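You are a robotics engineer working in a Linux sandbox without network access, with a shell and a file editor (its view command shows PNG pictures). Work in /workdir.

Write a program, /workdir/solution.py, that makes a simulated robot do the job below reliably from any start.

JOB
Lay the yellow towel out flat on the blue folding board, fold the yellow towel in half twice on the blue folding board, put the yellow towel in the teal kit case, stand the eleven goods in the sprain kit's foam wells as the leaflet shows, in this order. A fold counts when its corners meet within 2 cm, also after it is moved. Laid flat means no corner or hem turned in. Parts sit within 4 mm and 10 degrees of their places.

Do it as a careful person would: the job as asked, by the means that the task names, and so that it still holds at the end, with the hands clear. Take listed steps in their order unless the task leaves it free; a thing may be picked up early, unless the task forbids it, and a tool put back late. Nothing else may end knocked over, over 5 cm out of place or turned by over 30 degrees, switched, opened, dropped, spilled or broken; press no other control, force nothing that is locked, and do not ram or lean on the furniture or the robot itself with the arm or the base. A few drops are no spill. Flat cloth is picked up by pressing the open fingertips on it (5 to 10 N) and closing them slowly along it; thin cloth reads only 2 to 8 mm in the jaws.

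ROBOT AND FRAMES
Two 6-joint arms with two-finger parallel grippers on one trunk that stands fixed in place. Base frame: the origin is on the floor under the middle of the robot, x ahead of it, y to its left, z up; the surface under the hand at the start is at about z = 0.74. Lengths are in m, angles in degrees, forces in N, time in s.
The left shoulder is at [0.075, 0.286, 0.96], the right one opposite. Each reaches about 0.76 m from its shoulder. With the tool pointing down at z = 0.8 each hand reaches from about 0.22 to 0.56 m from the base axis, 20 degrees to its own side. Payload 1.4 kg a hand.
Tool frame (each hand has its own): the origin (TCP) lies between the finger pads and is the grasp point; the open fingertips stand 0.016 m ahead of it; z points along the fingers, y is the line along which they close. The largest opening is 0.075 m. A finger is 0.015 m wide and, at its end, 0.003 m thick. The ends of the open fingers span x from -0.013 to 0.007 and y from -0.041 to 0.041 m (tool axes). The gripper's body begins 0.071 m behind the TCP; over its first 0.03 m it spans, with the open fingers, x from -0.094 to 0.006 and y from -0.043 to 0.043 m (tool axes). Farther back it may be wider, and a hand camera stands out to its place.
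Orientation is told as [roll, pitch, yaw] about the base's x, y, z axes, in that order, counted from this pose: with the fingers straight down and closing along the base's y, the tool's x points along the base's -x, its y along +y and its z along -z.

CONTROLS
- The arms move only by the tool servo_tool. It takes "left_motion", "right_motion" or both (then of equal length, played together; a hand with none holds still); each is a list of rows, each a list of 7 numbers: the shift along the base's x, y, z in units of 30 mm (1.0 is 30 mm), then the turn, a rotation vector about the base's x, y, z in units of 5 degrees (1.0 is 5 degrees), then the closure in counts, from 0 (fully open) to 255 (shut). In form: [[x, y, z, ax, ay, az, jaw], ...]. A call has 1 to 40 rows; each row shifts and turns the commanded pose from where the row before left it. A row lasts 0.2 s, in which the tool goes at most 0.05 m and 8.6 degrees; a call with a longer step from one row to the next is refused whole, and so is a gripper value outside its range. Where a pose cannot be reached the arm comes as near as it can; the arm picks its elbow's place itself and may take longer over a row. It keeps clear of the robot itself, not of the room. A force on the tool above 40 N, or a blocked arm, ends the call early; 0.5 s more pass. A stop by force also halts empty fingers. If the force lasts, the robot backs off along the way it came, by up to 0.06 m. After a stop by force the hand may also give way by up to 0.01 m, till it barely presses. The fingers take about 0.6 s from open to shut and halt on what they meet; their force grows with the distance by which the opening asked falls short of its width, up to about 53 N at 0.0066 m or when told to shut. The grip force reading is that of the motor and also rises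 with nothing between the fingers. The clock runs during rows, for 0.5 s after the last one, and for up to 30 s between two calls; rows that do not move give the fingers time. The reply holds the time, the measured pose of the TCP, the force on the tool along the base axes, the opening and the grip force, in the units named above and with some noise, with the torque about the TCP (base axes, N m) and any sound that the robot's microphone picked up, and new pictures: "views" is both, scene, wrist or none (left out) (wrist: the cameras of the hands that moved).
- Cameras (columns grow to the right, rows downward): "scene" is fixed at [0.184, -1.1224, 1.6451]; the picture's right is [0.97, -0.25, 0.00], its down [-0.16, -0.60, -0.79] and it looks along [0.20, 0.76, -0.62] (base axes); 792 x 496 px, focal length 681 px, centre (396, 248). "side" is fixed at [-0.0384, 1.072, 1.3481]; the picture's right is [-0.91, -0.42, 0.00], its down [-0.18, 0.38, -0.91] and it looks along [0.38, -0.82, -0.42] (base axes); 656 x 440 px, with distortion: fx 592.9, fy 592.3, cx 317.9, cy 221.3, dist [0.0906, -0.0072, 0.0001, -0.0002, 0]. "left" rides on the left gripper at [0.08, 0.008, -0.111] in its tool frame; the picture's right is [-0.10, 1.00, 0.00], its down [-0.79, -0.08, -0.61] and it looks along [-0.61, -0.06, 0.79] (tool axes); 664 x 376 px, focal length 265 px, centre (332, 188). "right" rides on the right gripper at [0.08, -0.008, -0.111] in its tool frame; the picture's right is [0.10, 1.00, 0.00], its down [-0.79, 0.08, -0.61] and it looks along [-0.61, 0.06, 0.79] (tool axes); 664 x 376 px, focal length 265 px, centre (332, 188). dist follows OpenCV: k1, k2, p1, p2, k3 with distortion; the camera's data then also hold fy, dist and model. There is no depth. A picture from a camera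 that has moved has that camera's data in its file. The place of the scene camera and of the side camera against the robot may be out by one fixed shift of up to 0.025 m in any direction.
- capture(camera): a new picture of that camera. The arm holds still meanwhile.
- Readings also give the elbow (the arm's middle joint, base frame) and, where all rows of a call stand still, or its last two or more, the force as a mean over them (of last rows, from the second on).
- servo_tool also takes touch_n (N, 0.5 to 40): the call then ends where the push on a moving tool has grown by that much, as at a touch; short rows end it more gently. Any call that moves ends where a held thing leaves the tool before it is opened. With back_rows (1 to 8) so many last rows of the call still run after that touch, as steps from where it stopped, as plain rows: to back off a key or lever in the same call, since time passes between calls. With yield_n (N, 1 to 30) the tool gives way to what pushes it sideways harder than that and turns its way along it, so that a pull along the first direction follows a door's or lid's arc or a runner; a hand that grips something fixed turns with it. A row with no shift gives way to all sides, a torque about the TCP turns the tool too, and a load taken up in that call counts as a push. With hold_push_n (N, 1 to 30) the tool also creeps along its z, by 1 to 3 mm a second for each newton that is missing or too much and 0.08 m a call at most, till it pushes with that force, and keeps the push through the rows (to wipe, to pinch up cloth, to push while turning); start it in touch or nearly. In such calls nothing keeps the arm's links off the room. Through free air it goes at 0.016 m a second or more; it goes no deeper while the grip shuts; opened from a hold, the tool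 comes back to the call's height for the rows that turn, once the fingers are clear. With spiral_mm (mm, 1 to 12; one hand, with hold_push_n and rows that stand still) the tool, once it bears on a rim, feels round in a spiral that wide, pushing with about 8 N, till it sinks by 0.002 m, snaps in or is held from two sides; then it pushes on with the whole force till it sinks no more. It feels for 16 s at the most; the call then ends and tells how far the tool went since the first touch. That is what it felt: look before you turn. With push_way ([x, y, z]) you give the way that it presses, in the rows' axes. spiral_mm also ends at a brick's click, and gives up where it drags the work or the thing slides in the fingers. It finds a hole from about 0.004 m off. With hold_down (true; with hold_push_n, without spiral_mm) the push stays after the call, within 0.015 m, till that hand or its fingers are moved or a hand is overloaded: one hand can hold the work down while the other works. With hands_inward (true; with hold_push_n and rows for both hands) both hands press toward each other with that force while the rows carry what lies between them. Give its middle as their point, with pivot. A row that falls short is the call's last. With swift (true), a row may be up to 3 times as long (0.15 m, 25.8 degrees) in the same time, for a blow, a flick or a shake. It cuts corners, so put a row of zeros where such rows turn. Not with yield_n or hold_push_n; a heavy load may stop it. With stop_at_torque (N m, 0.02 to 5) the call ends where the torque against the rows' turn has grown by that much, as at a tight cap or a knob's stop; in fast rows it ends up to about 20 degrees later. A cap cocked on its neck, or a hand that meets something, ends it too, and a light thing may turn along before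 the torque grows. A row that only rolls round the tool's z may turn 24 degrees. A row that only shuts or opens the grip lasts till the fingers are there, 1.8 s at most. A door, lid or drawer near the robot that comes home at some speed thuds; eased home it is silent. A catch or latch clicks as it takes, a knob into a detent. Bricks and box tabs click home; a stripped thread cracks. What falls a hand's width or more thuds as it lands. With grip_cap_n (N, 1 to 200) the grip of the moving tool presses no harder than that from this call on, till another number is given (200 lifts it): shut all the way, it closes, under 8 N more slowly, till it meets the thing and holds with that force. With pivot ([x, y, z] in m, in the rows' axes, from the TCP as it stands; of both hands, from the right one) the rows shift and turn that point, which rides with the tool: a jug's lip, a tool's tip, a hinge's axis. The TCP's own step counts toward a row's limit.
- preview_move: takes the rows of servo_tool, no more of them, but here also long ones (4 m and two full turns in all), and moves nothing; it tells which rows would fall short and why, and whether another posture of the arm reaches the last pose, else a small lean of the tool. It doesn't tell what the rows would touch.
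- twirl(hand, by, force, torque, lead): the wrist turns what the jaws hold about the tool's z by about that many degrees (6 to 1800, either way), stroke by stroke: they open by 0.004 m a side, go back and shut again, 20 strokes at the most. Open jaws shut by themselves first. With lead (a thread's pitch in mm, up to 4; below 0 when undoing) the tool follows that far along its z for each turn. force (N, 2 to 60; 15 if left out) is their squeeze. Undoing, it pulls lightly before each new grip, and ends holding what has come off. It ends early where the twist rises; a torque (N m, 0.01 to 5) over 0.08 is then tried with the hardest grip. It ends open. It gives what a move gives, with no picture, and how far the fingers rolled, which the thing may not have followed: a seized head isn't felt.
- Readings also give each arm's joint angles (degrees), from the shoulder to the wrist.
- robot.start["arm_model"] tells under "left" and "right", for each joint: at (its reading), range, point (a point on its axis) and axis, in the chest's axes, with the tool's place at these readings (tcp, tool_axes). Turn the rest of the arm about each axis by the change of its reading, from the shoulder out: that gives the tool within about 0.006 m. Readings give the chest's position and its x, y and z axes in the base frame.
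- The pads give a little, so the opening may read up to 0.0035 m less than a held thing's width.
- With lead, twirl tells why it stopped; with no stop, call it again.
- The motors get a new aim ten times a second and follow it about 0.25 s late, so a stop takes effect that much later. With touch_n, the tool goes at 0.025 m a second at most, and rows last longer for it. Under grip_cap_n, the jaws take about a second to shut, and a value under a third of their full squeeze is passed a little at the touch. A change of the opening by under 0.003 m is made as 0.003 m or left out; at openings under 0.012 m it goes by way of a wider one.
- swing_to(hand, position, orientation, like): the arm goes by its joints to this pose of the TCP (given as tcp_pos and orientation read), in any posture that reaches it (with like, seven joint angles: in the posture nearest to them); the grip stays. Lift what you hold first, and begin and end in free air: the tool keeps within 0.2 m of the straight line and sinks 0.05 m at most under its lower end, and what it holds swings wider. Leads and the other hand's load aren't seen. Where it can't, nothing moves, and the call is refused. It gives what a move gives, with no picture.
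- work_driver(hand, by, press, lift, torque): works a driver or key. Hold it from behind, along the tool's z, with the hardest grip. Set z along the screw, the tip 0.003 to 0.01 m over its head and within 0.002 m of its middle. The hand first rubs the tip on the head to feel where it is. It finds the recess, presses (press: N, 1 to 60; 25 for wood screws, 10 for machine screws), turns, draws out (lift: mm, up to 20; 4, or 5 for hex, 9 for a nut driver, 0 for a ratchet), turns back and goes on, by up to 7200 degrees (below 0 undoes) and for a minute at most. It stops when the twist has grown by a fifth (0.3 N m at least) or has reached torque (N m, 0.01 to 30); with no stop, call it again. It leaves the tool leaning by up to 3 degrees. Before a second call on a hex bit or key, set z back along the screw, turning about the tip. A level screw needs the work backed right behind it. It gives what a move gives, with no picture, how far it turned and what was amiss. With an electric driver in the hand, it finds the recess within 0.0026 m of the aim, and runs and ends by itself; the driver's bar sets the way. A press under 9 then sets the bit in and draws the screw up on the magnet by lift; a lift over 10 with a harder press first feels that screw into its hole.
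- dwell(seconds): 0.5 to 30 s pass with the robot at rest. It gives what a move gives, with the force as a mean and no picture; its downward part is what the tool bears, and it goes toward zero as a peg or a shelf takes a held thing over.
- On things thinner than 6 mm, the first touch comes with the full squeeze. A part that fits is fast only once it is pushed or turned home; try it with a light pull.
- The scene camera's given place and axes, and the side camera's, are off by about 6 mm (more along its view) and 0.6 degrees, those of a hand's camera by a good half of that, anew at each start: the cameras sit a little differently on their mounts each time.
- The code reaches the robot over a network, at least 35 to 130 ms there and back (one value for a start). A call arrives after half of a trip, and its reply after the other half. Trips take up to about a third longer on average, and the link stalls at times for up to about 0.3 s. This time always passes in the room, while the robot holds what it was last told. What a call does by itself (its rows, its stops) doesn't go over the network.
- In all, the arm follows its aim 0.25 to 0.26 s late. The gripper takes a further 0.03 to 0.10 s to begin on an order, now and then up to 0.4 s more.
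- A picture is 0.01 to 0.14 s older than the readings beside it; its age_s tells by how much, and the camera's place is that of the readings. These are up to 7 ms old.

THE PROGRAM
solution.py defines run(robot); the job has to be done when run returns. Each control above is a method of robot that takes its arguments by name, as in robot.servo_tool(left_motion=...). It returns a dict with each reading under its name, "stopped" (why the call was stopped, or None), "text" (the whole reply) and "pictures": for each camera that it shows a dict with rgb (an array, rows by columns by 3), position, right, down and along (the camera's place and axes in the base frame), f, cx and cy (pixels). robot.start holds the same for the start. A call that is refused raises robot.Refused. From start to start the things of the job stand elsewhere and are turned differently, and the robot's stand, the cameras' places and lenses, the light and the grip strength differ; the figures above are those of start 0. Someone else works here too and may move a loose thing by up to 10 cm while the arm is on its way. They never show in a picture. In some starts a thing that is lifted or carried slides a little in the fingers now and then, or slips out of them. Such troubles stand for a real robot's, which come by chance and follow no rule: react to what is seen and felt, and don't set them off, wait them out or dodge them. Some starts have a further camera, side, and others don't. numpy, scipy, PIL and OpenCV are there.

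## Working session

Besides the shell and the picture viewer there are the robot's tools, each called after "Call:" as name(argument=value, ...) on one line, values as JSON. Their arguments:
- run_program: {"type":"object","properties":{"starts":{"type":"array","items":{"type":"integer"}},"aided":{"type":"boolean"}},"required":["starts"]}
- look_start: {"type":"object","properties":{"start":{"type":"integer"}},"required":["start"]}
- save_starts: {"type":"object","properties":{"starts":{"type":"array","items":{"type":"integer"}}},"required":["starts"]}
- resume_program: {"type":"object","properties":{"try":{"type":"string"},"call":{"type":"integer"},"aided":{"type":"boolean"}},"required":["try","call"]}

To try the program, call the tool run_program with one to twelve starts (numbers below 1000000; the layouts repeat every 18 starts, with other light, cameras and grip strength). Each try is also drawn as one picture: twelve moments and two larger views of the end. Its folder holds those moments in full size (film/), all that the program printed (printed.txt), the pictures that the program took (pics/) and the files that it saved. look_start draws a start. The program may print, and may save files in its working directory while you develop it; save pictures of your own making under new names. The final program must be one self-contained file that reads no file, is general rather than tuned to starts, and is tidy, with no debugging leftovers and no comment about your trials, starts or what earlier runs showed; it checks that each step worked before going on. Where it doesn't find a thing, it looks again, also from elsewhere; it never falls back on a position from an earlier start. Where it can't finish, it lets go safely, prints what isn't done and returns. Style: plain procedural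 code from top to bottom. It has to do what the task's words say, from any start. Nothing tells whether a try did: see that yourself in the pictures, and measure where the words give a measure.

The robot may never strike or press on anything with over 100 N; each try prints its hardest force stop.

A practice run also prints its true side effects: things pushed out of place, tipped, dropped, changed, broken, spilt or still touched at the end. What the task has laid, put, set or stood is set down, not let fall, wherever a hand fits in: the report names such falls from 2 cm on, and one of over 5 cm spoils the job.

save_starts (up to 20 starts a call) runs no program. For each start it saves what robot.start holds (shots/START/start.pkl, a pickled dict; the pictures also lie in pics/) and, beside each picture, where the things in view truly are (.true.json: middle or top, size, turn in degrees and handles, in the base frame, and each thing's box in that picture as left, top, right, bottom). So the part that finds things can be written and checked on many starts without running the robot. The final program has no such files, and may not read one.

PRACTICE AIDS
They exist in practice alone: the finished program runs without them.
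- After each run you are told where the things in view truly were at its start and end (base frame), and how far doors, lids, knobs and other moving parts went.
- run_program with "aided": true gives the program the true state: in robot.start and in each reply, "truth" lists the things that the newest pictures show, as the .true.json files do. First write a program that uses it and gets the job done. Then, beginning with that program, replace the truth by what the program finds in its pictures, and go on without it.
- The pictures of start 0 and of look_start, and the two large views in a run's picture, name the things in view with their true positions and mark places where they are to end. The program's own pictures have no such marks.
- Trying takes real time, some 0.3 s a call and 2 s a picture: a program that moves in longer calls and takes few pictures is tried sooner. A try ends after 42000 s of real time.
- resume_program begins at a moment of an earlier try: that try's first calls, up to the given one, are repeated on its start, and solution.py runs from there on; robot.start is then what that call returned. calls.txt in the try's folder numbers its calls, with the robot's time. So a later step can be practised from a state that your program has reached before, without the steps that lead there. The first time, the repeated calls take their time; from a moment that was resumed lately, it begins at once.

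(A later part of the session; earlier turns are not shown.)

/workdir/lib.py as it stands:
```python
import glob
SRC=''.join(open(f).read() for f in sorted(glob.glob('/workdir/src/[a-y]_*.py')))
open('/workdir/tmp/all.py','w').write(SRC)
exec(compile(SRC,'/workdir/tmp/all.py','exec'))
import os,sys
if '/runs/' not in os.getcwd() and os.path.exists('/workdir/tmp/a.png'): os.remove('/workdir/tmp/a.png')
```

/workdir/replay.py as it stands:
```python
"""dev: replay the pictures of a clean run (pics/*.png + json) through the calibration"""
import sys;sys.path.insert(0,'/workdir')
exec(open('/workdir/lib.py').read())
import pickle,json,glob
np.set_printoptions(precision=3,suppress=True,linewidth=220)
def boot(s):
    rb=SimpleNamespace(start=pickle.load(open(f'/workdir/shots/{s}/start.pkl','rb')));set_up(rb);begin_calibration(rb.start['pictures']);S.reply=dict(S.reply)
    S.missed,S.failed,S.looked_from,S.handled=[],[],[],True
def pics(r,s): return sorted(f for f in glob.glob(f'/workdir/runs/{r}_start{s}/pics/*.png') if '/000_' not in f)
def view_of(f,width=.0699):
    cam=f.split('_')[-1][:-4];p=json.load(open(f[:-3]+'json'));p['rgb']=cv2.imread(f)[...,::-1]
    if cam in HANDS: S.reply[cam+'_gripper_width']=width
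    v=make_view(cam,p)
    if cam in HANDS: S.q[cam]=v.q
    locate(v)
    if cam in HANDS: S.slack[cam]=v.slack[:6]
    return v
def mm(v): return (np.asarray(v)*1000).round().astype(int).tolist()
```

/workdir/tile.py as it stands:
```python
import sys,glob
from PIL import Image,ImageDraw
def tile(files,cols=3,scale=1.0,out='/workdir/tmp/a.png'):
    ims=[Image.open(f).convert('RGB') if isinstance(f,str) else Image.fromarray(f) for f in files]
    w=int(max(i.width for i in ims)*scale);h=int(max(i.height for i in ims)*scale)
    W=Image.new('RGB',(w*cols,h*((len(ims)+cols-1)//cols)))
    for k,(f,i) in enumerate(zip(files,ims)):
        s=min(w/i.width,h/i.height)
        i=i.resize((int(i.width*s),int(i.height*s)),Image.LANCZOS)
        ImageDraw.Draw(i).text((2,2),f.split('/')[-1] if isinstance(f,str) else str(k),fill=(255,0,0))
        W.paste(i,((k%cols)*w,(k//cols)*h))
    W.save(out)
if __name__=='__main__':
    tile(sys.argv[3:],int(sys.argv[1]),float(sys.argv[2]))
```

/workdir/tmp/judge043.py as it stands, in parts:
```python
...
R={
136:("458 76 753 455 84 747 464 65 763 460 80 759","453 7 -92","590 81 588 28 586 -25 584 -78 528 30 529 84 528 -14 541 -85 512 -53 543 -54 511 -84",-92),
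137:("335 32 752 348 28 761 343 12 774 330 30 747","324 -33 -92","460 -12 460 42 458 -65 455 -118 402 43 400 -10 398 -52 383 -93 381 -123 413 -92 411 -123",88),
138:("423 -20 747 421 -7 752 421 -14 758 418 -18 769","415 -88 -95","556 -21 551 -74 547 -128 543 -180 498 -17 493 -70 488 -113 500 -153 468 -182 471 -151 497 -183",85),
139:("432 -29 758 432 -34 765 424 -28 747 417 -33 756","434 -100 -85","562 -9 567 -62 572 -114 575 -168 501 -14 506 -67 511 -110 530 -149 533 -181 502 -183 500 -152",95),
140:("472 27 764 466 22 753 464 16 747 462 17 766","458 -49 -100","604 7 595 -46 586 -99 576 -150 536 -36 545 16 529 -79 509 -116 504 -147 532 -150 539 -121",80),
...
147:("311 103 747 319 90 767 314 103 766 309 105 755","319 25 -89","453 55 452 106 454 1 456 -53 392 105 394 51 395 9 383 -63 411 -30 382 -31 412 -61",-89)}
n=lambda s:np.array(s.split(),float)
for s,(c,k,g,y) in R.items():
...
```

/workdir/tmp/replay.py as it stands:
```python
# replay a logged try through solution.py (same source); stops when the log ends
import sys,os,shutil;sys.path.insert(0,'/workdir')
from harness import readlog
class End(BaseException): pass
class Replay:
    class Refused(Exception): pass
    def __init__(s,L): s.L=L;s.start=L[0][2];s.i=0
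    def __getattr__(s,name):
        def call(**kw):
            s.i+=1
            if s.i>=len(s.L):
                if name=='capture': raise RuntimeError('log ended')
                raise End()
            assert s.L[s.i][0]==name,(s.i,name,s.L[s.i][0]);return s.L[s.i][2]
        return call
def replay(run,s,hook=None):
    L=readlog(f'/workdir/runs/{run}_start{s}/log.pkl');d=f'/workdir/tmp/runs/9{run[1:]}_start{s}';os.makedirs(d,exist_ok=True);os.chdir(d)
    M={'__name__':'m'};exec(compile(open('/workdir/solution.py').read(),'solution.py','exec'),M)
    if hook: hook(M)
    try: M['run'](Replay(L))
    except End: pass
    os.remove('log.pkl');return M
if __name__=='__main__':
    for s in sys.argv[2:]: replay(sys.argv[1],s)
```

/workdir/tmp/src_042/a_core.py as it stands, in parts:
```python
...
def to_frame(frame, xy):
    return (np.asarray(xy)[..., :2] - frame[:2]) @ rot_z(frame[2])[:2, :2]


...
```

```bash
cd /workdir && cat src/a_core.py
```

```text
"""Flatten and fold the towel, put it in the sprain kit's case, and stand the goods in their wells.

Lengths are in metres and angles in radians. A pose is a pair (position, rotation matrix) in the base frame.
"""
from contextlib import suppress
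from functools import cache
from types import SimpleNamespace

import cv2
import numpy as np
from scipy import ndimage
from scipy.spatial.transform import Rotation

DEG = np.pi / 180
UP = np.array([0.0, 0.0, 1.0])
HANDS = ("left", "right")
SIDE = {"left": 1, "right": -1}
OTHER = {"left": "right", "right": "left"}

# The arms and their hands.
SHOULDER_UP = 0.0409
SHOULDER = np.array([0.02, 0.0, 0.0])
UPPER_ARM = np.array([0.0, 0.0, 0.264])
FOREARM = np.array([0.245, 0.0, 0.06])
WRIST = np.array([0.074, 0.0, 0.0])
HAND = np.array([0.1663, 0.0, -0.044])
STRAIGHT = -np.arctan2(FOREARM[0], FOREARM[2])
TOOL_AXES = np.array([[0.0, 0.0, 1.0], [0.0, 1.0, 0.0], [-1.0, 0.0, 0.0]])
POINTING_DOWN = np.diag([-1.0, 1.0, -1.0])
FINGERTIPS = np.array([0.004, 0.0, 0.016])
OPEN = 0.075
JOINT_FRICTION = np.array([0.3, 1.7, 1.05, 1.35, 1.05, 1.15]) * DEG
STIFFNESS = np.array([80, 80, 80, 20, 20, 20])
BEAM_MIDDLE, BEAM_HALF = np.array([0.04, 0.0, 0.82]), np.array([0.122, 0.435, 0.034])
HOME = np.array([0, 15, 0, 72, 0, 0]) * DEG

# The table, the board and the case. The case's x runs from the towel's bay to the foam.
TABLE_Z = 0.74
BOARD_HALF, BOARD_Z = np.array([0.1883, 0.2083]), 0.746
CASE_HALF, RIM_Z, FOAM_Z, FLOOR_Z = np.array([0.168, 0.110]), 0.763, 0.7575, 0.744
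BAY_MIDDLE, BAY_HALF = np.array([-0.0625, 0.0]), np.array([0.102, 0.106])
WELL_PLAY = 0.001

# Half the width (and half the depth, for the box) and the height of each kind of goods.
GOODS = {
    "bandage": (0.021, 0.050),
    "jar": (0.0195, 0.041),
    "can": (0.0175, 0.090),
    "roll": (0.021, 0.025),
    "box": (0.011, 0.055),
    "vial": (0.008, 0.052),
}
BOX_HALF = np.array([0.020, 0.011])

# The leaflet's plan, in its order: which kind goes where in the case.
WELLS = [
    ("bandage", (0.135, 0.0795)), ("bandage", (0.135, 0.0265)),
    ("jar", (0.135, -0.0787)), ("can", (0.135, -0.0265)),
    ("roll", (0.076, 0.0795)), ("roll", (0.076, 0.0265)),
    ("box", (0.076, -0.0177)),
    ("vial", (0.0911, -0.0568)), ("vial", (0.0911, -0.0878)),
    ("vial", (0.0611, -0.0568)), ("vial", (0.0611, -0.0878)),
]

S = SimpleNamespace()


class Stuck(Exception):
    """A step cannot be finished."""


class Missed(Exception):
    """A grip did not take, or did not hold."""


# ---------------------------------------------------------------------------------------------- geometry

def rotation(axis, angle):
    """Rotation matrices about the x, y or z axis."""
    i, j = (axis + 1) % 3, (axis + 2) % 3
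    m = np.zeros(np.shape(angle) + (3, 3))
    m[..., axis, axis] = 1
    m[..., i, i] = m[..., j, j] = np.cos(angle)
    m[..., j, i] = np.sin(angle)
    m[..., i, j] = -m[..., j, i]
    return m


def rot_x(a):
    return rotation(0, a)


def rot_y(a):
    return rotation(1, a)


def rot_z(a):
    return rotation(2, a)


def turned(axes, v):
    return (axes @ np.asarray(v, float)[..., None])[..., 0]


def placed(points, pose):
    return pose[0][..., None, :] + points @ np.swapaxes(pose[1], -1, -2)


def stack(*parts):
    return np.stack(np.broadcast_arrays(*parts), -1)


def combinations(*options):
    return [grid.ravel() for grid in np.meshgrid(*options, indexing="ij")]


def turn_of(vector):
    return cv2.Rodrigues(np.asarray(vector, float))[0]


def vector_of(turn):
    return Rotation.from_matrix(turn).as_rotvec()


def wrap(a, period=2 * np.pi):
    return (a + period / 2) % period - period / 2


def norm(v):
    return np.linalg.norm(v, axis=-1)


def unit(v):
    return v / (norm(v)[..., None] + 1e-12)


def heading_of(v):
    return np.arctan2(v[..., 1], v[..., 0])


def direction(a):
    return np.stack([np.cos(a), np.sin(a)], -1)


def at_height(xy, z):
    xy = np.asarray(xy, float)[..., :2]
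    return np.concatenate([xy, np.broadcast_to(z, xy.shape[:-1])[..., None]], -1)


def from_frame(frame, xy):
    """Points given in a level frame (x, y, yaw), in the base frame."""
    return np.asarray(xy)[..., :2] @ rot_z(frame[2])[:2, :2].T + frame[:2]


def to_frame(frame, xy):
    return (np.asarray(xy)[..., :2] - frame[:2]) @ rot_z(frame[2])[:2, :2]


def outside_box(xy, half):
    """Signed distance from a centred rectangle or box."""
    d = np.abs(xy) - half
    return norm(np.maximum(d, 0)) + np.minimum(d.max(-1), 0)


def attitude(heading, tilt):
    """Tool axes that close on a level line across `heading`, the fingers leaning that way by `tilt`."""
    return rot_z(heading) @ rot_y(-tilt) @ POINTING_DOWN


def blend(a, b, share):
    return a[0] + (b[0] - a[0]) * share, turn_of(vector_of(b[1] @ a[1].T) * share) @ a[1]


# -------------------------------------------------------------------------------------------- kinematics

def arm_points(hand, q):
    """The elbow, the two wrist joints and the TCP, with the tool's axes, for one set of joint angles or many."""
    swing, pitches = rot_z(q[..., 0]), np.cumsum(q[..., 1:4], -1)
    upper, fore, wrist = (swing @ rot_y(pitches[..., i]) for i in range(3))
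    tool = wrist @ rot_z(q[..., 4]) @ rot_x(q[..., 5])
    elbow = S.base[hand] + swing @ SHOULDER + upper @ UPPER_ARM
    joint = elbow + fore @ FOREARM
    centre = joint + wrist @ WRIST
    return elbow, joint, centre, centre + tool @ HAND, tool @ TOOL_AXES


def forward(hand, q):
    return arm_points(hand, q)[3:]


def inverse(hand, pose):
    """The joint angles for one pose or many; the elbow comes out straight where it is too far."""
    tool = pose[1] @ TOOL_AXES.T
    centre = pose[0] - S.base[hand] - tool @ HAND
    swing = heading_of(centre)
    m = rot_z(-swing) @ tool
    pitch, yaw = np.arctan2(-m[..., 2, 0], m[..., 0, 0]), np.arcsin(np.clip(m[..., 1, 0], -1, 1))
    roll = np.arctan2(-m[..., 1, 2], m[..., 1, 1])
    out = norm(centre[..., :2]) - SHOULDER[0] - WRIST[0] * np.cos(pitch)
    up = centre[..., 2] + WRIST[0] * np.sin(pitch)
    a, b = norm(UPPER_ARM), norm(FOREARM)
    bend = np.arccos(np.clip((out ** 2 + up ** 2 - a ** 2 - b ** 2) / (2 * a * b), -1, 1))
    shoulder = np.arctan2(out, up) - np.arctan2(b * np.sin(bend), a + b * np.cos(bend))
    elbow = bend + STRAIGHT
    return stack(swing, shoulder, elbow, pitch - shoulder - elbow, yaw, roll)


def jacobian(hand, q):
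    places = forward(hand, q + np.vstack([np.zeros(6), 1e-6 * np.eye(6)]))[0]
    return (places[1:] - places[0]).T / 1e-6


def joints_for(hand, pose):
    """The motor angles that put the real tool at a pose."""
    part = S.x[PART[hand]]
    q = inverse(hand, (pose[0] - part[SHIFT], pose[1]))
    return q - joint_errors(part, q, S.play[hand]) - S.slack[hand]


def turns_for(hand, shift):
    """How the joints turn for each metre that the tool shifts along a vector."""
    tcp, axes = forward(hand, S.q[hand])
    return (inverse(hand, (tcp + 0.01 * shift, axes)) - S.q[hand]) / 0.01


def room_of(hand, q):
    """How far the joints stay from their ends and the elbow from being stretched."""
    low, high = S.limits[hand]
    return np.minimum(np.minimum(q - low, high - q).min(-1), 0.36 * (q[..., 2] - STRAIGHT - 11 * DEG))


def tool_pose(hand):
    return real_pose(hand, S.x[PART[hand]], S.q[hand], S.play[hand], S.slack[hand])


def bearing(hand, xy):
    return heading_of(np.asarray(xy)[..., :2] - S.base[hand][:2])


def opening(hand):
    return S.reply[hand + "_gripper_width"]


def read_pose(reply, hand):
    turn = Rotation.from_euler("xyz", reply[hand + "_orientation"], degrees=True).as_matrix()
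    return np.array(reply[hand + "_tcp_pos"]), turn @ POINTING_DOWN


def take_readings(reply):
    S.reply = reply
    S.q = {hand: inverse(hand, read_pose(reply, hand)) for hand in HANDS}


def set_up(robot):
    S.__dict__.clear()
    S.robot, S.base, S.limits, S.play, S.jaw, S.aim, S.friction, S.doubt = robot, {}, {}, {}, {}, {}, {}, {}
    for hand in HANDS:
        model = robot.start["arm_model"][hand]
        S.base[hand] = np.round(robot.start["chest position"], 3) + model["point"][0] + SHOULDER_UP * UP
        ends = (np.delete(model["range"], 2, 0).T - [0, 0, 90, 0, 90, 0]) * DEG
        S.limits[hand] = np.sort(ends * [-SIDE[hand], 1, 1, 1, SIDE[hand], -SIDE[hand]], 0)
        S.play[hand], S.jaw[hand], S.aim[hand] = np.zeros(6), OPEN, read_pose(robot.start, hand)
        S.friction[hand] = JOINT_FRICTION.copy()
        S.doubt[hand] = np.eye(2) * (0.2 * JOINT_FRICTION[:, None, None]) ** 2
    take_readings(robot.start)
```

```bash
cd /workdir && cat src/c_move.py
```

```text
# ------------------------------------------------------------------------------------------------ motion
# The joints stick, so each one is aimed ahead of its goal by its friction. A small filter for each joint
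# keeps track of that friction and of where the motors are aimed.

def jaw_count(width):
    return float(np.clip(255 * (1 - width / OPEN), 0, 255))


def rows_for(hand, path, widths, push):
    """Rows that lead the motors along a path of joint angles, and how far each joint last turns one way."""
    q, friction, rows, run = S.q[hand], S.friction[hand], [], np.zeros(6)
    give = push @ jacobian(hand, q) / STIFFNESS
    play = np.clip((inverse(hand, S.aim[hand]) - q) / friction, -1, 1)
    beyond = inverse(hand, S.aim[hand]) - q - play * friction
    for goal, width in zip(path, widths):
        play = np.clip(play + (goal - q) / (0.06 * DEG), -1, 1)
        run = np.where(run * (goal - q) >= 0, run, 0) + goal - q
        beyond = np.where(goal == q, beyond, give)
        q, last, S.aim[hand] = goal, S.aim[hand], forward(hand, goal + friction * play + beyond)
        turn = vector_of(S.aim[hand][1] @ last[1].T)
        rows.append([*(S.aim[hand][0] - last[0]) / 0.03, *turn / (5 * DEG), jaw_count(width)])
    return np.array(rows), run


def learn_friction(hand, run, travel):
    aim, ways = inverse(hand, S.aim[hand]), np.sign(run)
    for j in np.flatnonzero(np.abs(run) > 0.3 * DEG):
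        change = min(travel[j] / (15 * DEG), 1) + 0.05
        doubt = S.doubt[hand][j] + np.diag([1, 0.2]) * change * (0.2 * JOINT_FRICTION[j]) ** 2
        slope = np.array([1, ways[j]])
        gain = doubt @ slope / (slope @ doubt @ slope + (0.04 * DEG + 0.07 * JOINT_FRICTION[j]) ** 2)
        surprise = aim[j] - S.q[hand][j] - ways[j] * S.friction[hand][j]
        change = np.clip(gain[1] * surprise, -0.15 * JOINT_FRICTION[j], 0.15 * JOINT_FRICTION[j])
        S.friction[hand][j] = np.clip(S.friction[hand][j] + change, 0.5 * JOINT_FRICTION[j], 1.5 * JOINT_FRICTION[j])
        S.doubt[hand][j] = doubt - np.outer(gain, slope @ doubt)
        aim[j] -= gain[0] * surprise
    S.aim[hand] = forward(hand, aim)


def split_rows(rows):
    """The same motion, with every row that is too long for one step cut into parts."""
    sizes = np.max([np.maximum(norm(r[:, :3]) / 1.6, norm(r[:, 3:6]) / 1.65) for r in rows.values()], 0)
    parts = np.maximum(np.ceil(sizes), 1).astype(int)
    return {hand: np.repeat(r / np.c_[np.tile(parts[:, None], 6), np.ones(len(r))], parts, 0)
            for hand, r in rows.items()}


def send(rows, **options):
    """Play rows for one hand or both; tells whether they ran to their end."""
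    rows = split_rows(rows)
    for first in range(0, len(next(iter(rows.values()))), 40):
        motions = {hand + "_motion": r[first:first + 40].tolist() for hand, r in rows.items()}
        take_readings(S.robot.servo_tool(**motions, **options))
        if S.reply["stopped"] or "out of reach" in S.reply["text"]:
            return False
    return True


def stretched(q):
    """Whether an elbow is so straight that the hand keeps its height poorly."""
    return q[2] - STRAIGHT < 35 * DEG


def follow(paths, widths=None, free=True, pushes=None, **options):
    """Move one hand or both along paths of joint angles, with the openings and pushes that go with them."""
    rows, runs, before = {}, {}, S.q
    for hand, path in paths.items():
        width = np.broadcast_to((widths or {}).get(hand, S.jaw[hand]), len(path))
        rows[hand], runs[hand] = rows_for(hand, path, width, pushes[hand] if pushes else np.zeros(3))
        S.jaw[hand] = width[-1]
    done = send(rows, **options)
    for hand, run in runs.items():
        S.play[hand] = np.where(np.abs(run) > 0.3 * DEG, np.sign(run), S.play[hand])
        if not done:
            S.aim[hand] = forward(hand, S.q[hand] + (0 if S.reply["stopped"] else S.friction[hand] * S.play[hand]))
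        if not done or "hold_push_n" in options:
            S.doubt[hand][:, 0, 0] += (2 * DEG) ** 2
        elif free and not pushes and not stretched(S.q[hand]):
            learn_friction(hand, run, np.abs(S.q[hand] - before[hand]))
    return done


def pursue(paths, widths=None, **options):
    """Follow paths to their ends, going on where an arm only lags, and swerving where it comes too near the robot."""
    paths = {hand: np.array(path) for hand, path in paths.items()}
    widths = {hand: np.broadcast_to((widths or {}).get(hand, S.jaw[hand]), len(path)) for hand, path in paths.items()}
    for _ in range(5):
        if follow(paths, widths, **options):
            return True
        stop = S.reply["stopped"]
        if stop and "blocked" not in stop and "left the tool" not in stop:
            break
        if any(S.jaw[hand] == 0 and opening(hand) < 0.001 for hand in paths):
            break
        reached = sum(norm(path - S.q[hand]) for hand, path in paths.items()).argmin() + (not stop)
        if not stop and all(norm(forward(hand, path[-1])[0] - forward(hand, S.q[hand])[0]) < 0.02
                            for hand, path in paths.items()):
            return True
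        for hand, path in paths.items():
            paths[hand], widths[hand] = path[min(reached, len(path) - 1):], widths[hand][min(reached, len(path) - 1):]
            if "robot's body" in S.reply["text"]:
                fading = np.maximum(1 - np.arange(len(paths[hand])) / 8, 0)[:, None]
                paths[hand] = paths[hand] + fading * (np.linalg.pinv(jacobian(hand, S.q[hand])) @ [0.012, 0, 0])
    return False


def shares_of(length, stride, ease):
    """How far along a way each row ends; the last rows get shorter when easing out."""
    last = [step for step in (0.002, 0.006, 0.015) if ease and step < stride]
    while sum(last) >= length and last:
        last.pop()
    count = int(np.ceil((length - sum(last)) / stride + 1e-9))
    return np.cumsum([(length - sum(last)) / count + 1e-9] * count + last[::-1]) / (length + 1e-9 * count)


def way_between(hand, a, b):
    """The length of a move, in which turns of the tool and of the joints count as well."""
    turns = np.abs(joints_for(hand, b) - joints_for(hand, a)) * [0.3, 0.4, 0.35, 0.3, 0.3, 0.3]
    return max(norm(b[0] - a[0]), 0.3 * norm(vector_of(b[1] @ a[1].T)), turns.max())


def paths_through(plans, stride):
    """Joint paths for one hand or both in straight lines through their poses, `stride` at most in each row."""
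    now = {hand: tool_pose(hand) for hand in plans}
    paths = {hand: [] for hand in plans}
    legs = list(zip(*plans.values()))
    for poses, leg_stride in zip(legs, np.broadcast_to(stride, len(legs))):
        length = max(way_between(hand, now[hand], pose) for hand, pose in zip(plans, poses))
        for hand, pose in zip(plans, poses):
            shares = shares_of(length, leg_stride, poses is legs[-1])
            paths[hand] += [joints_for(hand, blend(now[hand], pose, share)) for share in shares]
            now[hand] = pose
    return paths


def glide(plans, stride=0.03, widths=None, **options):
    return follow(paths_through(plans, stride), widths, **options)


def settle(poses, within):
    """Aim again for as long as the hands stand too far beside their poses."""
    for _ in range(3):
        off = {hand: [pose] for hand, pose in poses.items() if norm((pose[0] - tool_pose(hand)[0])[:2]) > within}
        if not off or not glide(off, 0.01):
            break


def swing(poses, widths=None):
    """Move one hand or both through free air, each joint evenly."""
    length = max(way_between(hand, tool_pose(hand), pose) for hand, pose in poses.items())
    shares = shares_of(length, 0.04, True)[:, None]
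    return follow({hand: S.q[hand] + (joints_for(hand, pose) - S.q[hand]) * shares
                   for hand, pose in poses.items()}, widths)


def work_jaws(widths, **options):
    """Change the openings row by row while the hands stay where they are."""
    return follow({hand: [S.q[hand]] * len(widths[hand]) for hand in widths}, widths, **options)


def bear_down(hands, force):
    """Aim the motors so that the hands press straight down on what they touch, without sliding."""
    rows = {}
    for hand in hands:
        give = -force * jacobian(hand, S.q[hand])[2] / STIFFNESS + S.friction[hand] * np.eye(6)[1]
        last, S.aim[hand] = S.aim[hand], forward(hand, S.q[hand] + give)
        step = np.r_[(S.aim[hand][0] - last[0]) / 0.03, vector_of(S.aim[hand][1] @ last[1].T) / (5 * DEG)]
        rows[hand] = np.tile(np.r_[step / 3, jaw_count(S.jaw[hand])], (3, 1))
    send(rows)


def give_under(hand, push):
    """How far beyond what it touches a hand has to be aimed to push on that with a force."""
    slopes = jacobian(hand, S.q[hand])
    return slopes @ (push @ slopes / STIFFNESS)


def shifted(pose, shift):
    return pose[0] + shift, pose[1]


def look(camera):
    picture = S.robot.capture(camera=camera)["pictures"][camera]
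    if camera in HANDS:
        tcp, axes = read_pose(S.reply, camera)
        place, turn = S.mount[camera]
        S.mount[camera] = place + np.clip(axes.T @ (picture["position"] - tcp) - place, -7e-4, 7e-4) / 5, turn
    view = make_view(camera, picture)
    locate(view)
    if camera in HANDS:
        S.slack[camera] = view.slack[:6]
    return view


# ---------------------------------------------------------------------------------------- choosing poses

def strain_of(hand, q):
    """A cost for postures near the joints' ends or with a stretched elbow."""
    room = room_of(hand, q)
    return np.where(room > 1.5 * DEG, np.maximum(1 - room / (14 * DEG), 0) ** 2, np.inf)


def leaning(heading, toward, tilt, roll=0.0):
    """Tool axes that close across `heading`, rolled about it, with the fingers leaning toward another heading."""
    return rot_z(toward) @ rot_y(-tilt) @ rot_z(heading - toward) @ rot_x(roll) @ POINTING_DOWN


def hand_corners(hand, width):
    """Points that bound a hand and its camera, in the tool's axes, without the fingertips."""
    finger = np.vstack([(FINGER[:8] + FINGER[4:12]) / 2, FINGER[4:]]) + [0, width / 2, 0]
    camera = S.mount[hand][0] + stack(*combinations(*[(-0.012, 0.012)] * 3))
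    return np.vstack([finger, finger * [1, -1, 1], PALM, camera])


def furniture_gap(points):
    """The free distance from points down to the board or the case's rim, and ahead to the leaflet."""
    local = to_frame(S.x[CASE], points)
    over_case = (outside_box(local, CASE_HALF) < 0.008) & (outside_box(local - BAY_MIDDLE, BAY_HALF) > -0.006)
    ahead = S.x[BOARD][0] + BOARD_HALF[0] + 0.02 + 0.35 * (points[..., 2] - TABLE_Z) - points[..., 0]
    return np.minimum(points[..., 2] - np.where(over_case, RIM_Z, BOARD_Z), ahead).min(-1)


def easiest(hand, tip, axes, cost, width, other=None):
    """The easiest of these tool axes for having the fingertips at a point; gives the pose and its cost."""
    places = np.broadcast_to(tip - axes @ FINGERTIPS, axes.shape[:-1])
    q = joints_for(hand, (places, axes))
    cost = cost + 2 * strain_of(hand, q)
    best = np.argsort(cost)[:600]
    corners = placed(hand_corners(hand, width), (places[best], axes[best]))
    if other is not None:
        gap = arm_gap(hand, q[best], other)
        cost[best] += np.where(gap > -0.04, np.minimum(gap / 0.03, 0) ** 2, np.inf)
    cost[best[(furniture_gap(corners) < 0.003) | (body_gap(hand, q[best]) < 0)]] = np.inf
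    best = best[cost[best].argmin()]
    return (places[best], axes[best]), cost[best]


def pose_for_tip(hand, tip, heading, roll=0.0, tilt=10 * DEG):
    """The easiest pose with the fingertips at a point, closing about across a heading, and its cost."""
    turns, leans, tilts = combinations(np.arange(-90, 91, 10) * DEG, np.array([-25, 0, 25]) * DEG,
                                       np.arange(-45, 88, 3) * DEG)
    axes = leaning(heading + turns, bearing(hand, tip) + leans, tilts, roll)
    return easiest(hand, tip, axes, turns ** 2 + 0.3 * leans ** 2 + 0.7 * (tilts - tilt) ** 2, 0.03)


def tip_of(hand):
    tcp, axes = tool_pose(hand)
    return tcp + axes @ FINGERTIPS


def heading_now(hand):
    return heading_of(tool_pose(hand)[1][:, 1]) - np.pi / 2


def roll_now(hand):
    return np.arcsin(tool_pose(hand)[1][2, 1])


def sight_error(camera, points):
    """About how far off points on the table come out when seen from a camera's place."""
    sight = camera - points
    steep = np.maximum(sight[..., 2] / norm(sight), 0.05)
    return np.hypot(0.0045 * norm(sight), 0.004 * np.sqrt(1 - steep ** 2)) / steep


def viewpoint(hand, points, lowest, tried, face=UP):
    """A pose from which a hand's camera sees many of the points closely and steeply, and a face not just edge-on."""
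    middle = (points.min(0) + points.max(0)) / 2
    turns, tilts, distances, columns, rows = combinations(
        np.arange(-90, 91, 22.5) * DEG, np.arange(-24, 66, 8) * DEG, np.geomspace(0.17, 0.6, 9),
        [-0.6, 0, 0.6], [-0.45, -0.2])
    axes = attitude(bearing(hand, middle) + turns, tilts)
    place, turn = camera_mount(hand, S.x)
    cameras = middle - turned(axes @ turn, unit(stack(columns, rows, 1))) * distances[:, None]
    places = cameras - axes @ place
    q = joints_for(hand, (places, axes))
    fit = np.isfinite(strain_of(hand, q)) & (np.minimum(places[:, 2], cameras[:, 2] - 0.02) > lowest)
    fit &= (body_gap(hand, q) > 0.02) & (arm_gap(hand, q, S.q[OTHER[hand]]) > 0)
    fit &= np.all([norm(places - place) > 0.04 for place in tried], 0) & (np.abs(unit(cameras - middle) @ face) > 0.36)
    fit[fit] = furniture_gap(placed(hand_corners(hand, OPEN), (places[fit], axes[fit]))) > 0.025
    if not fit.any():
        raise Stuck("there is no place to look from")
    axes, places, cameras, q = axes[fit], places[fit], cameras[fit, None], q[fit]
    local = (points - cameras) @ axes @ turn
    uv = S.lens[hand][1] + S.lens[hand][0] * local[..., :2] / np.maximum(local[..., 2:], 1e-3)
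    hidden = grow(hand_outline(hand, OPEN), 6).astype(np.float32)
    seen = in_sight(SimpleNamespace(centre=S.lens[hand][1], hidden=hidden), uv) & (uv[..., 1] > 10)
    seen &= ~behind_beam(cameras, points)
    errors = np.where(seen, np.minimum(sight_error(cameras, points), 0.009), 0.012).mean(1)
    best = (errors / 0.002 + strain_of(hand, q) + 0.15 * np.abs(q - S.q[hand]).max(1)).argmin()
    return places[best], axes[best]


def arm_balls(hand, q):
    """The centres of balls that roughly cover an arm: its forearm, its wrist, its hand and its camera."""
    elbow, joint, centre, tcp, axes = arm_points(hand, q)
    links = [elbow + (joint - elbow) * share for share in (0, 0.25, 0.5, 0.75, 1)] + [centre]
    parts = [(-0.044, 0, -0.115), (-0.044, 0, -0.06), (-0.01, 0.04, -0.015), (-0.01, -0.04, -0.015), S.mount[hand][0]]
    return np.stack(links + [tcp + axes @ part for part in parts], -2)


def arm_gap(hand, q, other_q):
    """How much closer an arm in these postures may come to the other arm with room to spare."""
    radii = np.array([0.12, 0.12, 0.11, 0.1, 0.1, 0.1, 0.085, 0.085, 0.055, 0.055, 0.045])
    apart = norm(arm_balls(hand, q)[..., None, :] - arm_balls(OTHER[hand], other_q))
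    return (apart - radii - radii[:, None]).min((-1, -2))


def body_gap(hand, q):
    """How much closer a hand in these postures may come to the robot's beam, post and shoulder."""
    centres, radii = arm_balls(hand, q)[..., 5:, :], np.array([0.06, 0.055, 0.068, 0.03, 0.03, 0.042])
    shoulder = centres - S.base[hand]
    shoulder[..., 2] = np.maximum(shoulder[..., 2] - 0.05, 0)
    gaps = [outside_box(centres - BEAM_MIDDLE, BEAM_HALF), norm(centres[..., :2]) - 0.05, norm(shoulder) - 0.056]
    return (np.min(gaps, 0) - radii).min(-1)


def rest_pose(hand):
    heading = 40 * DEG * SIDE[hand]
    return at_height(S.base[hand][:2] + 0.27 * direction(heading), 1.02), attitude(heading, 10 * DEG)


def travel(hand, pose, width=None):
    """Go to a pose through free air, first rising if the hand is low; tells whether it got there."""
    if tool_pose(hand)[0][2] < BOARD_Z + 0.08:
        glide({hand: [shifted(tool_pose(hand), (BOARD_Z + 0.11 - tool_pose(hand)[0][2]) * UP)]})
    return swing({hand: pose}, None if width is None else {hand: width})


def park(hand):
    """Take a hand out of the way, moving the other one first if that hinders it."""
    if norm(tool_pose(hand)[0] - rest_pose(hand)[0]) > 0.03 and not travel(hand, rest_pose(hand), OPEN):
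        for each in (OTHER[hand], hand):
            travel(each, rest_pose(each), OPEN)


def look_at(hand, points, lowest, tried):
    """A picture of some points from a place that has not been tried yet."""
    pose = viewpoint(hand, points, lowest, tried)
    tried.append(pose[0])
    travel(hand, pose, 0 if S.held else OPEN)
    return look(hand)


def patch(middle, half):
    return level_grid(middle, half, np.min(half) / 3).reshape(-1, 2)


def find_case(hand):
    """Make sure of the case's place with a hand's camera."""
    tried = []
    for _ in range(4):
        view = look_at(hand, at_height(from_frame(S.x[CASE], patch((0, 0), CASE_HALF + 0.02)), RIM_Z), 0.93, tried)
        if not view.case_seen:
            with suppress(Stuck):
                yaws = S.x[CASE][2] + np.arange(-60, 61, 5) * DEG
                S.x[CASE] = rough_place([view, look("scene")], CASE_HALF, FOAM_Z, "teal", yaws)
                S.cov[CASE, CASE] += np.diag([0.02, 0.02, 0.1]) ** 2
                locate(view)
        if view.case_seen:
            return view
    raise Stuck("the case is not to be found")
```

```bash
cd /workdir && cat > tmp/w1.py <<'E'
exec(open('/workdir/replay.py').read())
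import re
from tile import tile
src=open('/workdir/tmp/judge043.py').read();R=eval(src[src.index('R={')+2:src.index('n=lambda')])
def seq(r,s): return [(int(f.split('/')[-1].split('_')[0]),f.split('_')[-1][:-4],f) for f in sorted(pics(r,s),key=lambda f:int(f.split('/')[-1].split('_')[0]))]
if __name__=='__main__':
    for s in R:
        q=seq('043',s);last=max(i for i,x in enumerate(q) if x[1]=='left')
        print(s,' '.join('%d%s'%(n,c[0]) for n,c,f in q[:last+1]))
        c=np.array(R[s][0].split(),float).reshape(4,3);k=np.array(R[s][1].split(),float);L=to_frame(np.r_[k[:2],np.radians(k[2]+90)],c)
        o=np.argsort(c[:,2]);print('    ',[(i,*(L[i]-L.mean(0)).round().astype(int).tolist(),int(c[i,2])) for i in o.tolist()])
E
python3 tmp/w1.py
```

```text
136 4l 6l 9l 11l 14l 25r 31l 33l 36l 38l 50r 52r 54r 57r 59r 62r 73l 75l 91l 93l 97l 98r 111l 113l 117l 118r 130l 132l 136r 137l 144r 145l 153l 155l 158l 160l 162l 169l 171l 179l 182l 184l 193r 199l 201l 203l 205l 214r 216r 219r 229l 231l 233l 245l 247l 251l 252r 264l 266l 268l 271r 272l 279r 280l 287l 289l 292l 294l 296l 302l 304l 311l 313l 315l 317r 320l 325s 327s 331l 333l 335l
     [(1, -5, 8, 747), (0, -1, 0, 753), (3, 1, 4, 759), (2, 5, -11, 763)]
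137 4l 6l 9l 20r 22r 24r 27r 29r 42l 44l 61l 64l 68r 69l 76r 77l 87l 89l 91l 94l 96l 98l 101l 110r 112r 123l 125l 140l 142l 145l 146r 158l 161l 164l 165r 177l 179l 181l 184l 185r 197l 199l 201l 204l 205r 219l 221l 224l 225r 237l 240l 243r 244l 251r 252l 261l 263l 265l 268l 274l 276l 281l 283l 286l 288r 291l 296s 298s 302l 304l 306l
     [(3, -9, 4, 747), (0, -4, 6, 752), (1, 9, 3, 761), (2, 4, -13, 774)]
138 4l 6l 9l 20r 26l 28l 31l 33l 45r 47r 51r 65l 67l 84l 86l 90l 91r 106l 108l 112r 113l 120r 121l 129l 131l 133l 143r 145r 147r 158l 160l 162l 175l 178l 184l 186l 189l 190r 203l 205l 208r 209l 216r 217l 224l 227l 229l 231l 233l 239l 241l 250l 252l 254l 263r 265r 267r 277l 279l 281l 293l 295l 297l 299l 308r 310r 320l 322l 324l 337l 339l 341l 344l 345r 356l 358l 361r 362l 369r 370l 376l 378l 380l 382l 384l 391l 393l 398l 400l 402l 404r 407l 412s 414s 418l 420l 422l
     [(0, 3, -5, 747), (1, 0, 8, 752), (2, 0, 1, 758), (3, -2, -3, 769)]
139 4l 6l 9l 20r 22r 24r 27r 29r 42l 44l 60l 62l 65l 69r 70l 77r 78l 87l 89l 92l 94l 96l 104l 106l 115l 117l 119l 122l 135r 137r 147l 149l 151l 164l 166l 170l 171r 183l 185l 188r 189l 196r 197l 206l 208l 210l 212l 214l 221l 223l 228l 230l 232l 235r 238l 243s 245s 249l 251l 253l 262r 264r 274l 285l 287l 289l 291l 293l 295l 304r 309l 311l 313l 322r 324r 326r 336l 338l 340l 352l 354l 357l 358r 375l 377l 381l 382r 392l 395l 398r 399l 405r 406l 412l 415l 417l 419l 421l 427l 429l 434l 436l 438l 441r 444l 449s 451s 455l 457l
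     [(2, -2, 3, 747), (3, -9, -1, 756), (0, 6, 1, 758), (1, 5, -3, 765)]
140 4l 6l 9l 28r 30r 32r 35r 46l 48l 66l 68l 71l 73l 75l 77l 88r 91r 93r 104l 106l 121l 123l 127r 128l 135r 136l 143l 145l 147l 149l 152l 161l 163l 165l 167l 170l 176l 179l 185l 187l 189l 192l 201r 203r 212l 214l 226l 228l 230l 234l 235r 246l 248l 252r 253l 259r 260l 268l 270l 272l 274l 276l 283l 285l 290l 292l 294l 296r 300l 305s 307s 311l 313l 315l
     [(2, -1, -5, 747), (1, 0, 1, 753), (0, 5, 7, 764), (3, -3, -4, 766)]
141 4l 6l 8l 20r 22r 24r 27r 29r 32r 34r 47l 49l 65l 67l 70l 76l 77r 90l 92l 96r 97l 105r 106l 115l 118l 120l 122l 124l 127l 133l 136l 141l 143l 145l 155r 157r 166l 169l 183l 185l 187l 196r 198r 200r 202r 204r 207r 209r 218l 220l 232l 234l 238r 239l 245r 246l 253l 255l 257l 259l 261l 263l 270l 272l 277l 279l 281l 283r 287l 292s 294s 298l 300l 302l
     [(0, -1, -7, 747), (1, -4, 5, 752), (2, 4, 0, 755), (3, 1, 2, 767)]
142 4l 6l 9l 20r 22r 25r 37l 39l 56l 58l 61l 65l 66r 79l 81l 83l 87r 88l 95r 96l 107l 109l 111l 114l 121l 123l 130l 132l 134l 136r 140l 145s 147s 151l 153l 156l
     [(2, -15, -2, 747), (3, -7, 1, 754), (0, 8, 6, 755), (1, 13, -6, 764)]
143 4l 6l 9l 20r 26l 29l 31l 43r 45r 57l 59l 74l 76l 79l 83r 84l 91r 92l 101l 103l 105l 108l 110l 117l 119l 125l 127l 129l 132r 135l 141s 143s 147l 149l 151l 154l 163r 165r 175l 178l 192l 195l 197l 206r 208r 210r 212r 214r 216r 219r 228l 230l 242l 244l 247l 248r 259l 261l 264l 268r 269l 276r 277l 286l 288l 290l 293l 299l 301l 306l 308l 310l 313r 316l 321s 323s 327l 329l 331l
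     [(0, 4, 2, 748), (3, 2, -4, 754), (2, 1, 8, 768), (1, -6, -5, 771)]
144 4l 6l 9l 20r 22r 25r 37l 39l 57l 59l 61l 65l 66r 80l 82l 84l 88r 89l 97r 98l 105l 107l 110l 112l 119l 121l 127l 129l 131l 144r 146r 148r 159l 161l 174l 176l 178l 180l 189r 192r 194r 203l 205l 217l 219l 221l 224l 232r 235r 237r 246l 248l 262l 264l 266l 268l 277r 279r 286l 288l 290l 292l 294l 303r 305r 307r 316l 318l 332l 334l 336l 345r 347r 349r 357l 360l 377l 379l 381l 383l 385l 388l 389r 405l 407l 410l 411r 425l 427l 429l 432l 433r 446l 448l 450l 453r 454l 460r 461l 470l 472l 474l 476l 482l 484l 492l 495l 497l 499r 502l 507s 509s 513l 515l
     [(1, -4, -2, 747), (2, -4, 3, 754), (3, 2, 7, 759), (0, 6, -8, 773)]
145 2l 5l 7l 19r 21r 34l 37l 39l 57l 59l 62l 66l 67r 80l 82l 86r 87l 94r 95l 106l 108l 110l 112l 115l 122l 124l 132l 134l 136l 138r 142l 147s 149s 153l 155l 158l
     [(3, 1, 2, 747), (2, 0, 2, 753), (1, -2, 4, 758), (0, 0, -7, 767)]
146 4l 6l 9l 20r 22r 24r 27r 29r 31r 34r 45l 47l 63l 65l 70r 71l 78r 79l 89l 91l 94l 96l 103l 105l 112l 114l 117l 119l 129r 131r 133r 135r 141l 143l 146l 155r 157r 159r 161r 164r 166r 168r 177l 180l 182l 194l 196l 199l 201l 203l 205l 208l 209r 221l 223l 225l 229r 230l 236r 237l 245l 247l 249l 251l 259l 261l 263l 265l 267l 270l 272l 285l 287l 289l 291l 293l 295l 297l 306r 308r 317l 319l 321l 333l 335l 338l 339r 349l 351l 355r 356l 362r 363l 370l 372l 374l 376l 382l 384l 390l 392l 395l 397r 400l 405s 407s 411l 413l 415l 417l 426r 431l 433l 435l 437l 439l 448r 450r 452r 454r 456r 464l 470l 472l 474l 476l 488l 490l 499r 501r 515l 517l 530l 532l 534l 536l 538l 542l 543r 554l 556l 559r 560l 567r 568l 575l 577l 579l 581l 583l 589l 592l 600l 602l 604l 606l 620r 626l 628l 630l 632l 640r 642r 644r 646r 654l 656l 670l 672l 674l 683r 685r 688r 690r 692r 702l 704l 706l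 718l 720l 722l 725r 726l 732r 733l 740l 742l 744l 746l 752l 754l 760l 762l 764l 766r 769l 774s 776s 780l 782l 784l 786l 794r 796r 798r 800r 802r 804r 809l 811l 813l 815l 817l 819l 828r 830r 832r 834r 836r 838r 840r 848l 850l 852l 863l 866l 869r 870l 876r 877l 884l 886l 888l 890l 896l 898l 904l 906l 908l 910r 914l 919s 921s 925l 927l 929l
     [(2, -1, 0, 747), (1, 0, 5, 752), (0, 0, 4, 767), (3, 2, -8, 770)]
147 4l 6l 9l 20r 22r 24r 27r 39l 41l 44l 59l 61l 65r 66l 74r 75l 84l 86l 89l 91l 98l 100l 107l 109l 111l 114r 117l 123s 125s 129l 132l 134l 136l 138l 140l 142l 145l 147l 161r 167l 169l 171l 173l 175l 185r 187r 189r 191r 193r 203l 206l 217l 219l 221l 225r 226l 232r 233l 242l 244l 246l 249l 255l 257l 262l 264l 266l 269r 272l 277s 279s 283l 285l 287l 289l 291l 293l 295l
     [(0, -2, 3, 747), (3, -4, 5, 755), (2, 1, 3, 766), (1, 6, -10, 767)]
```

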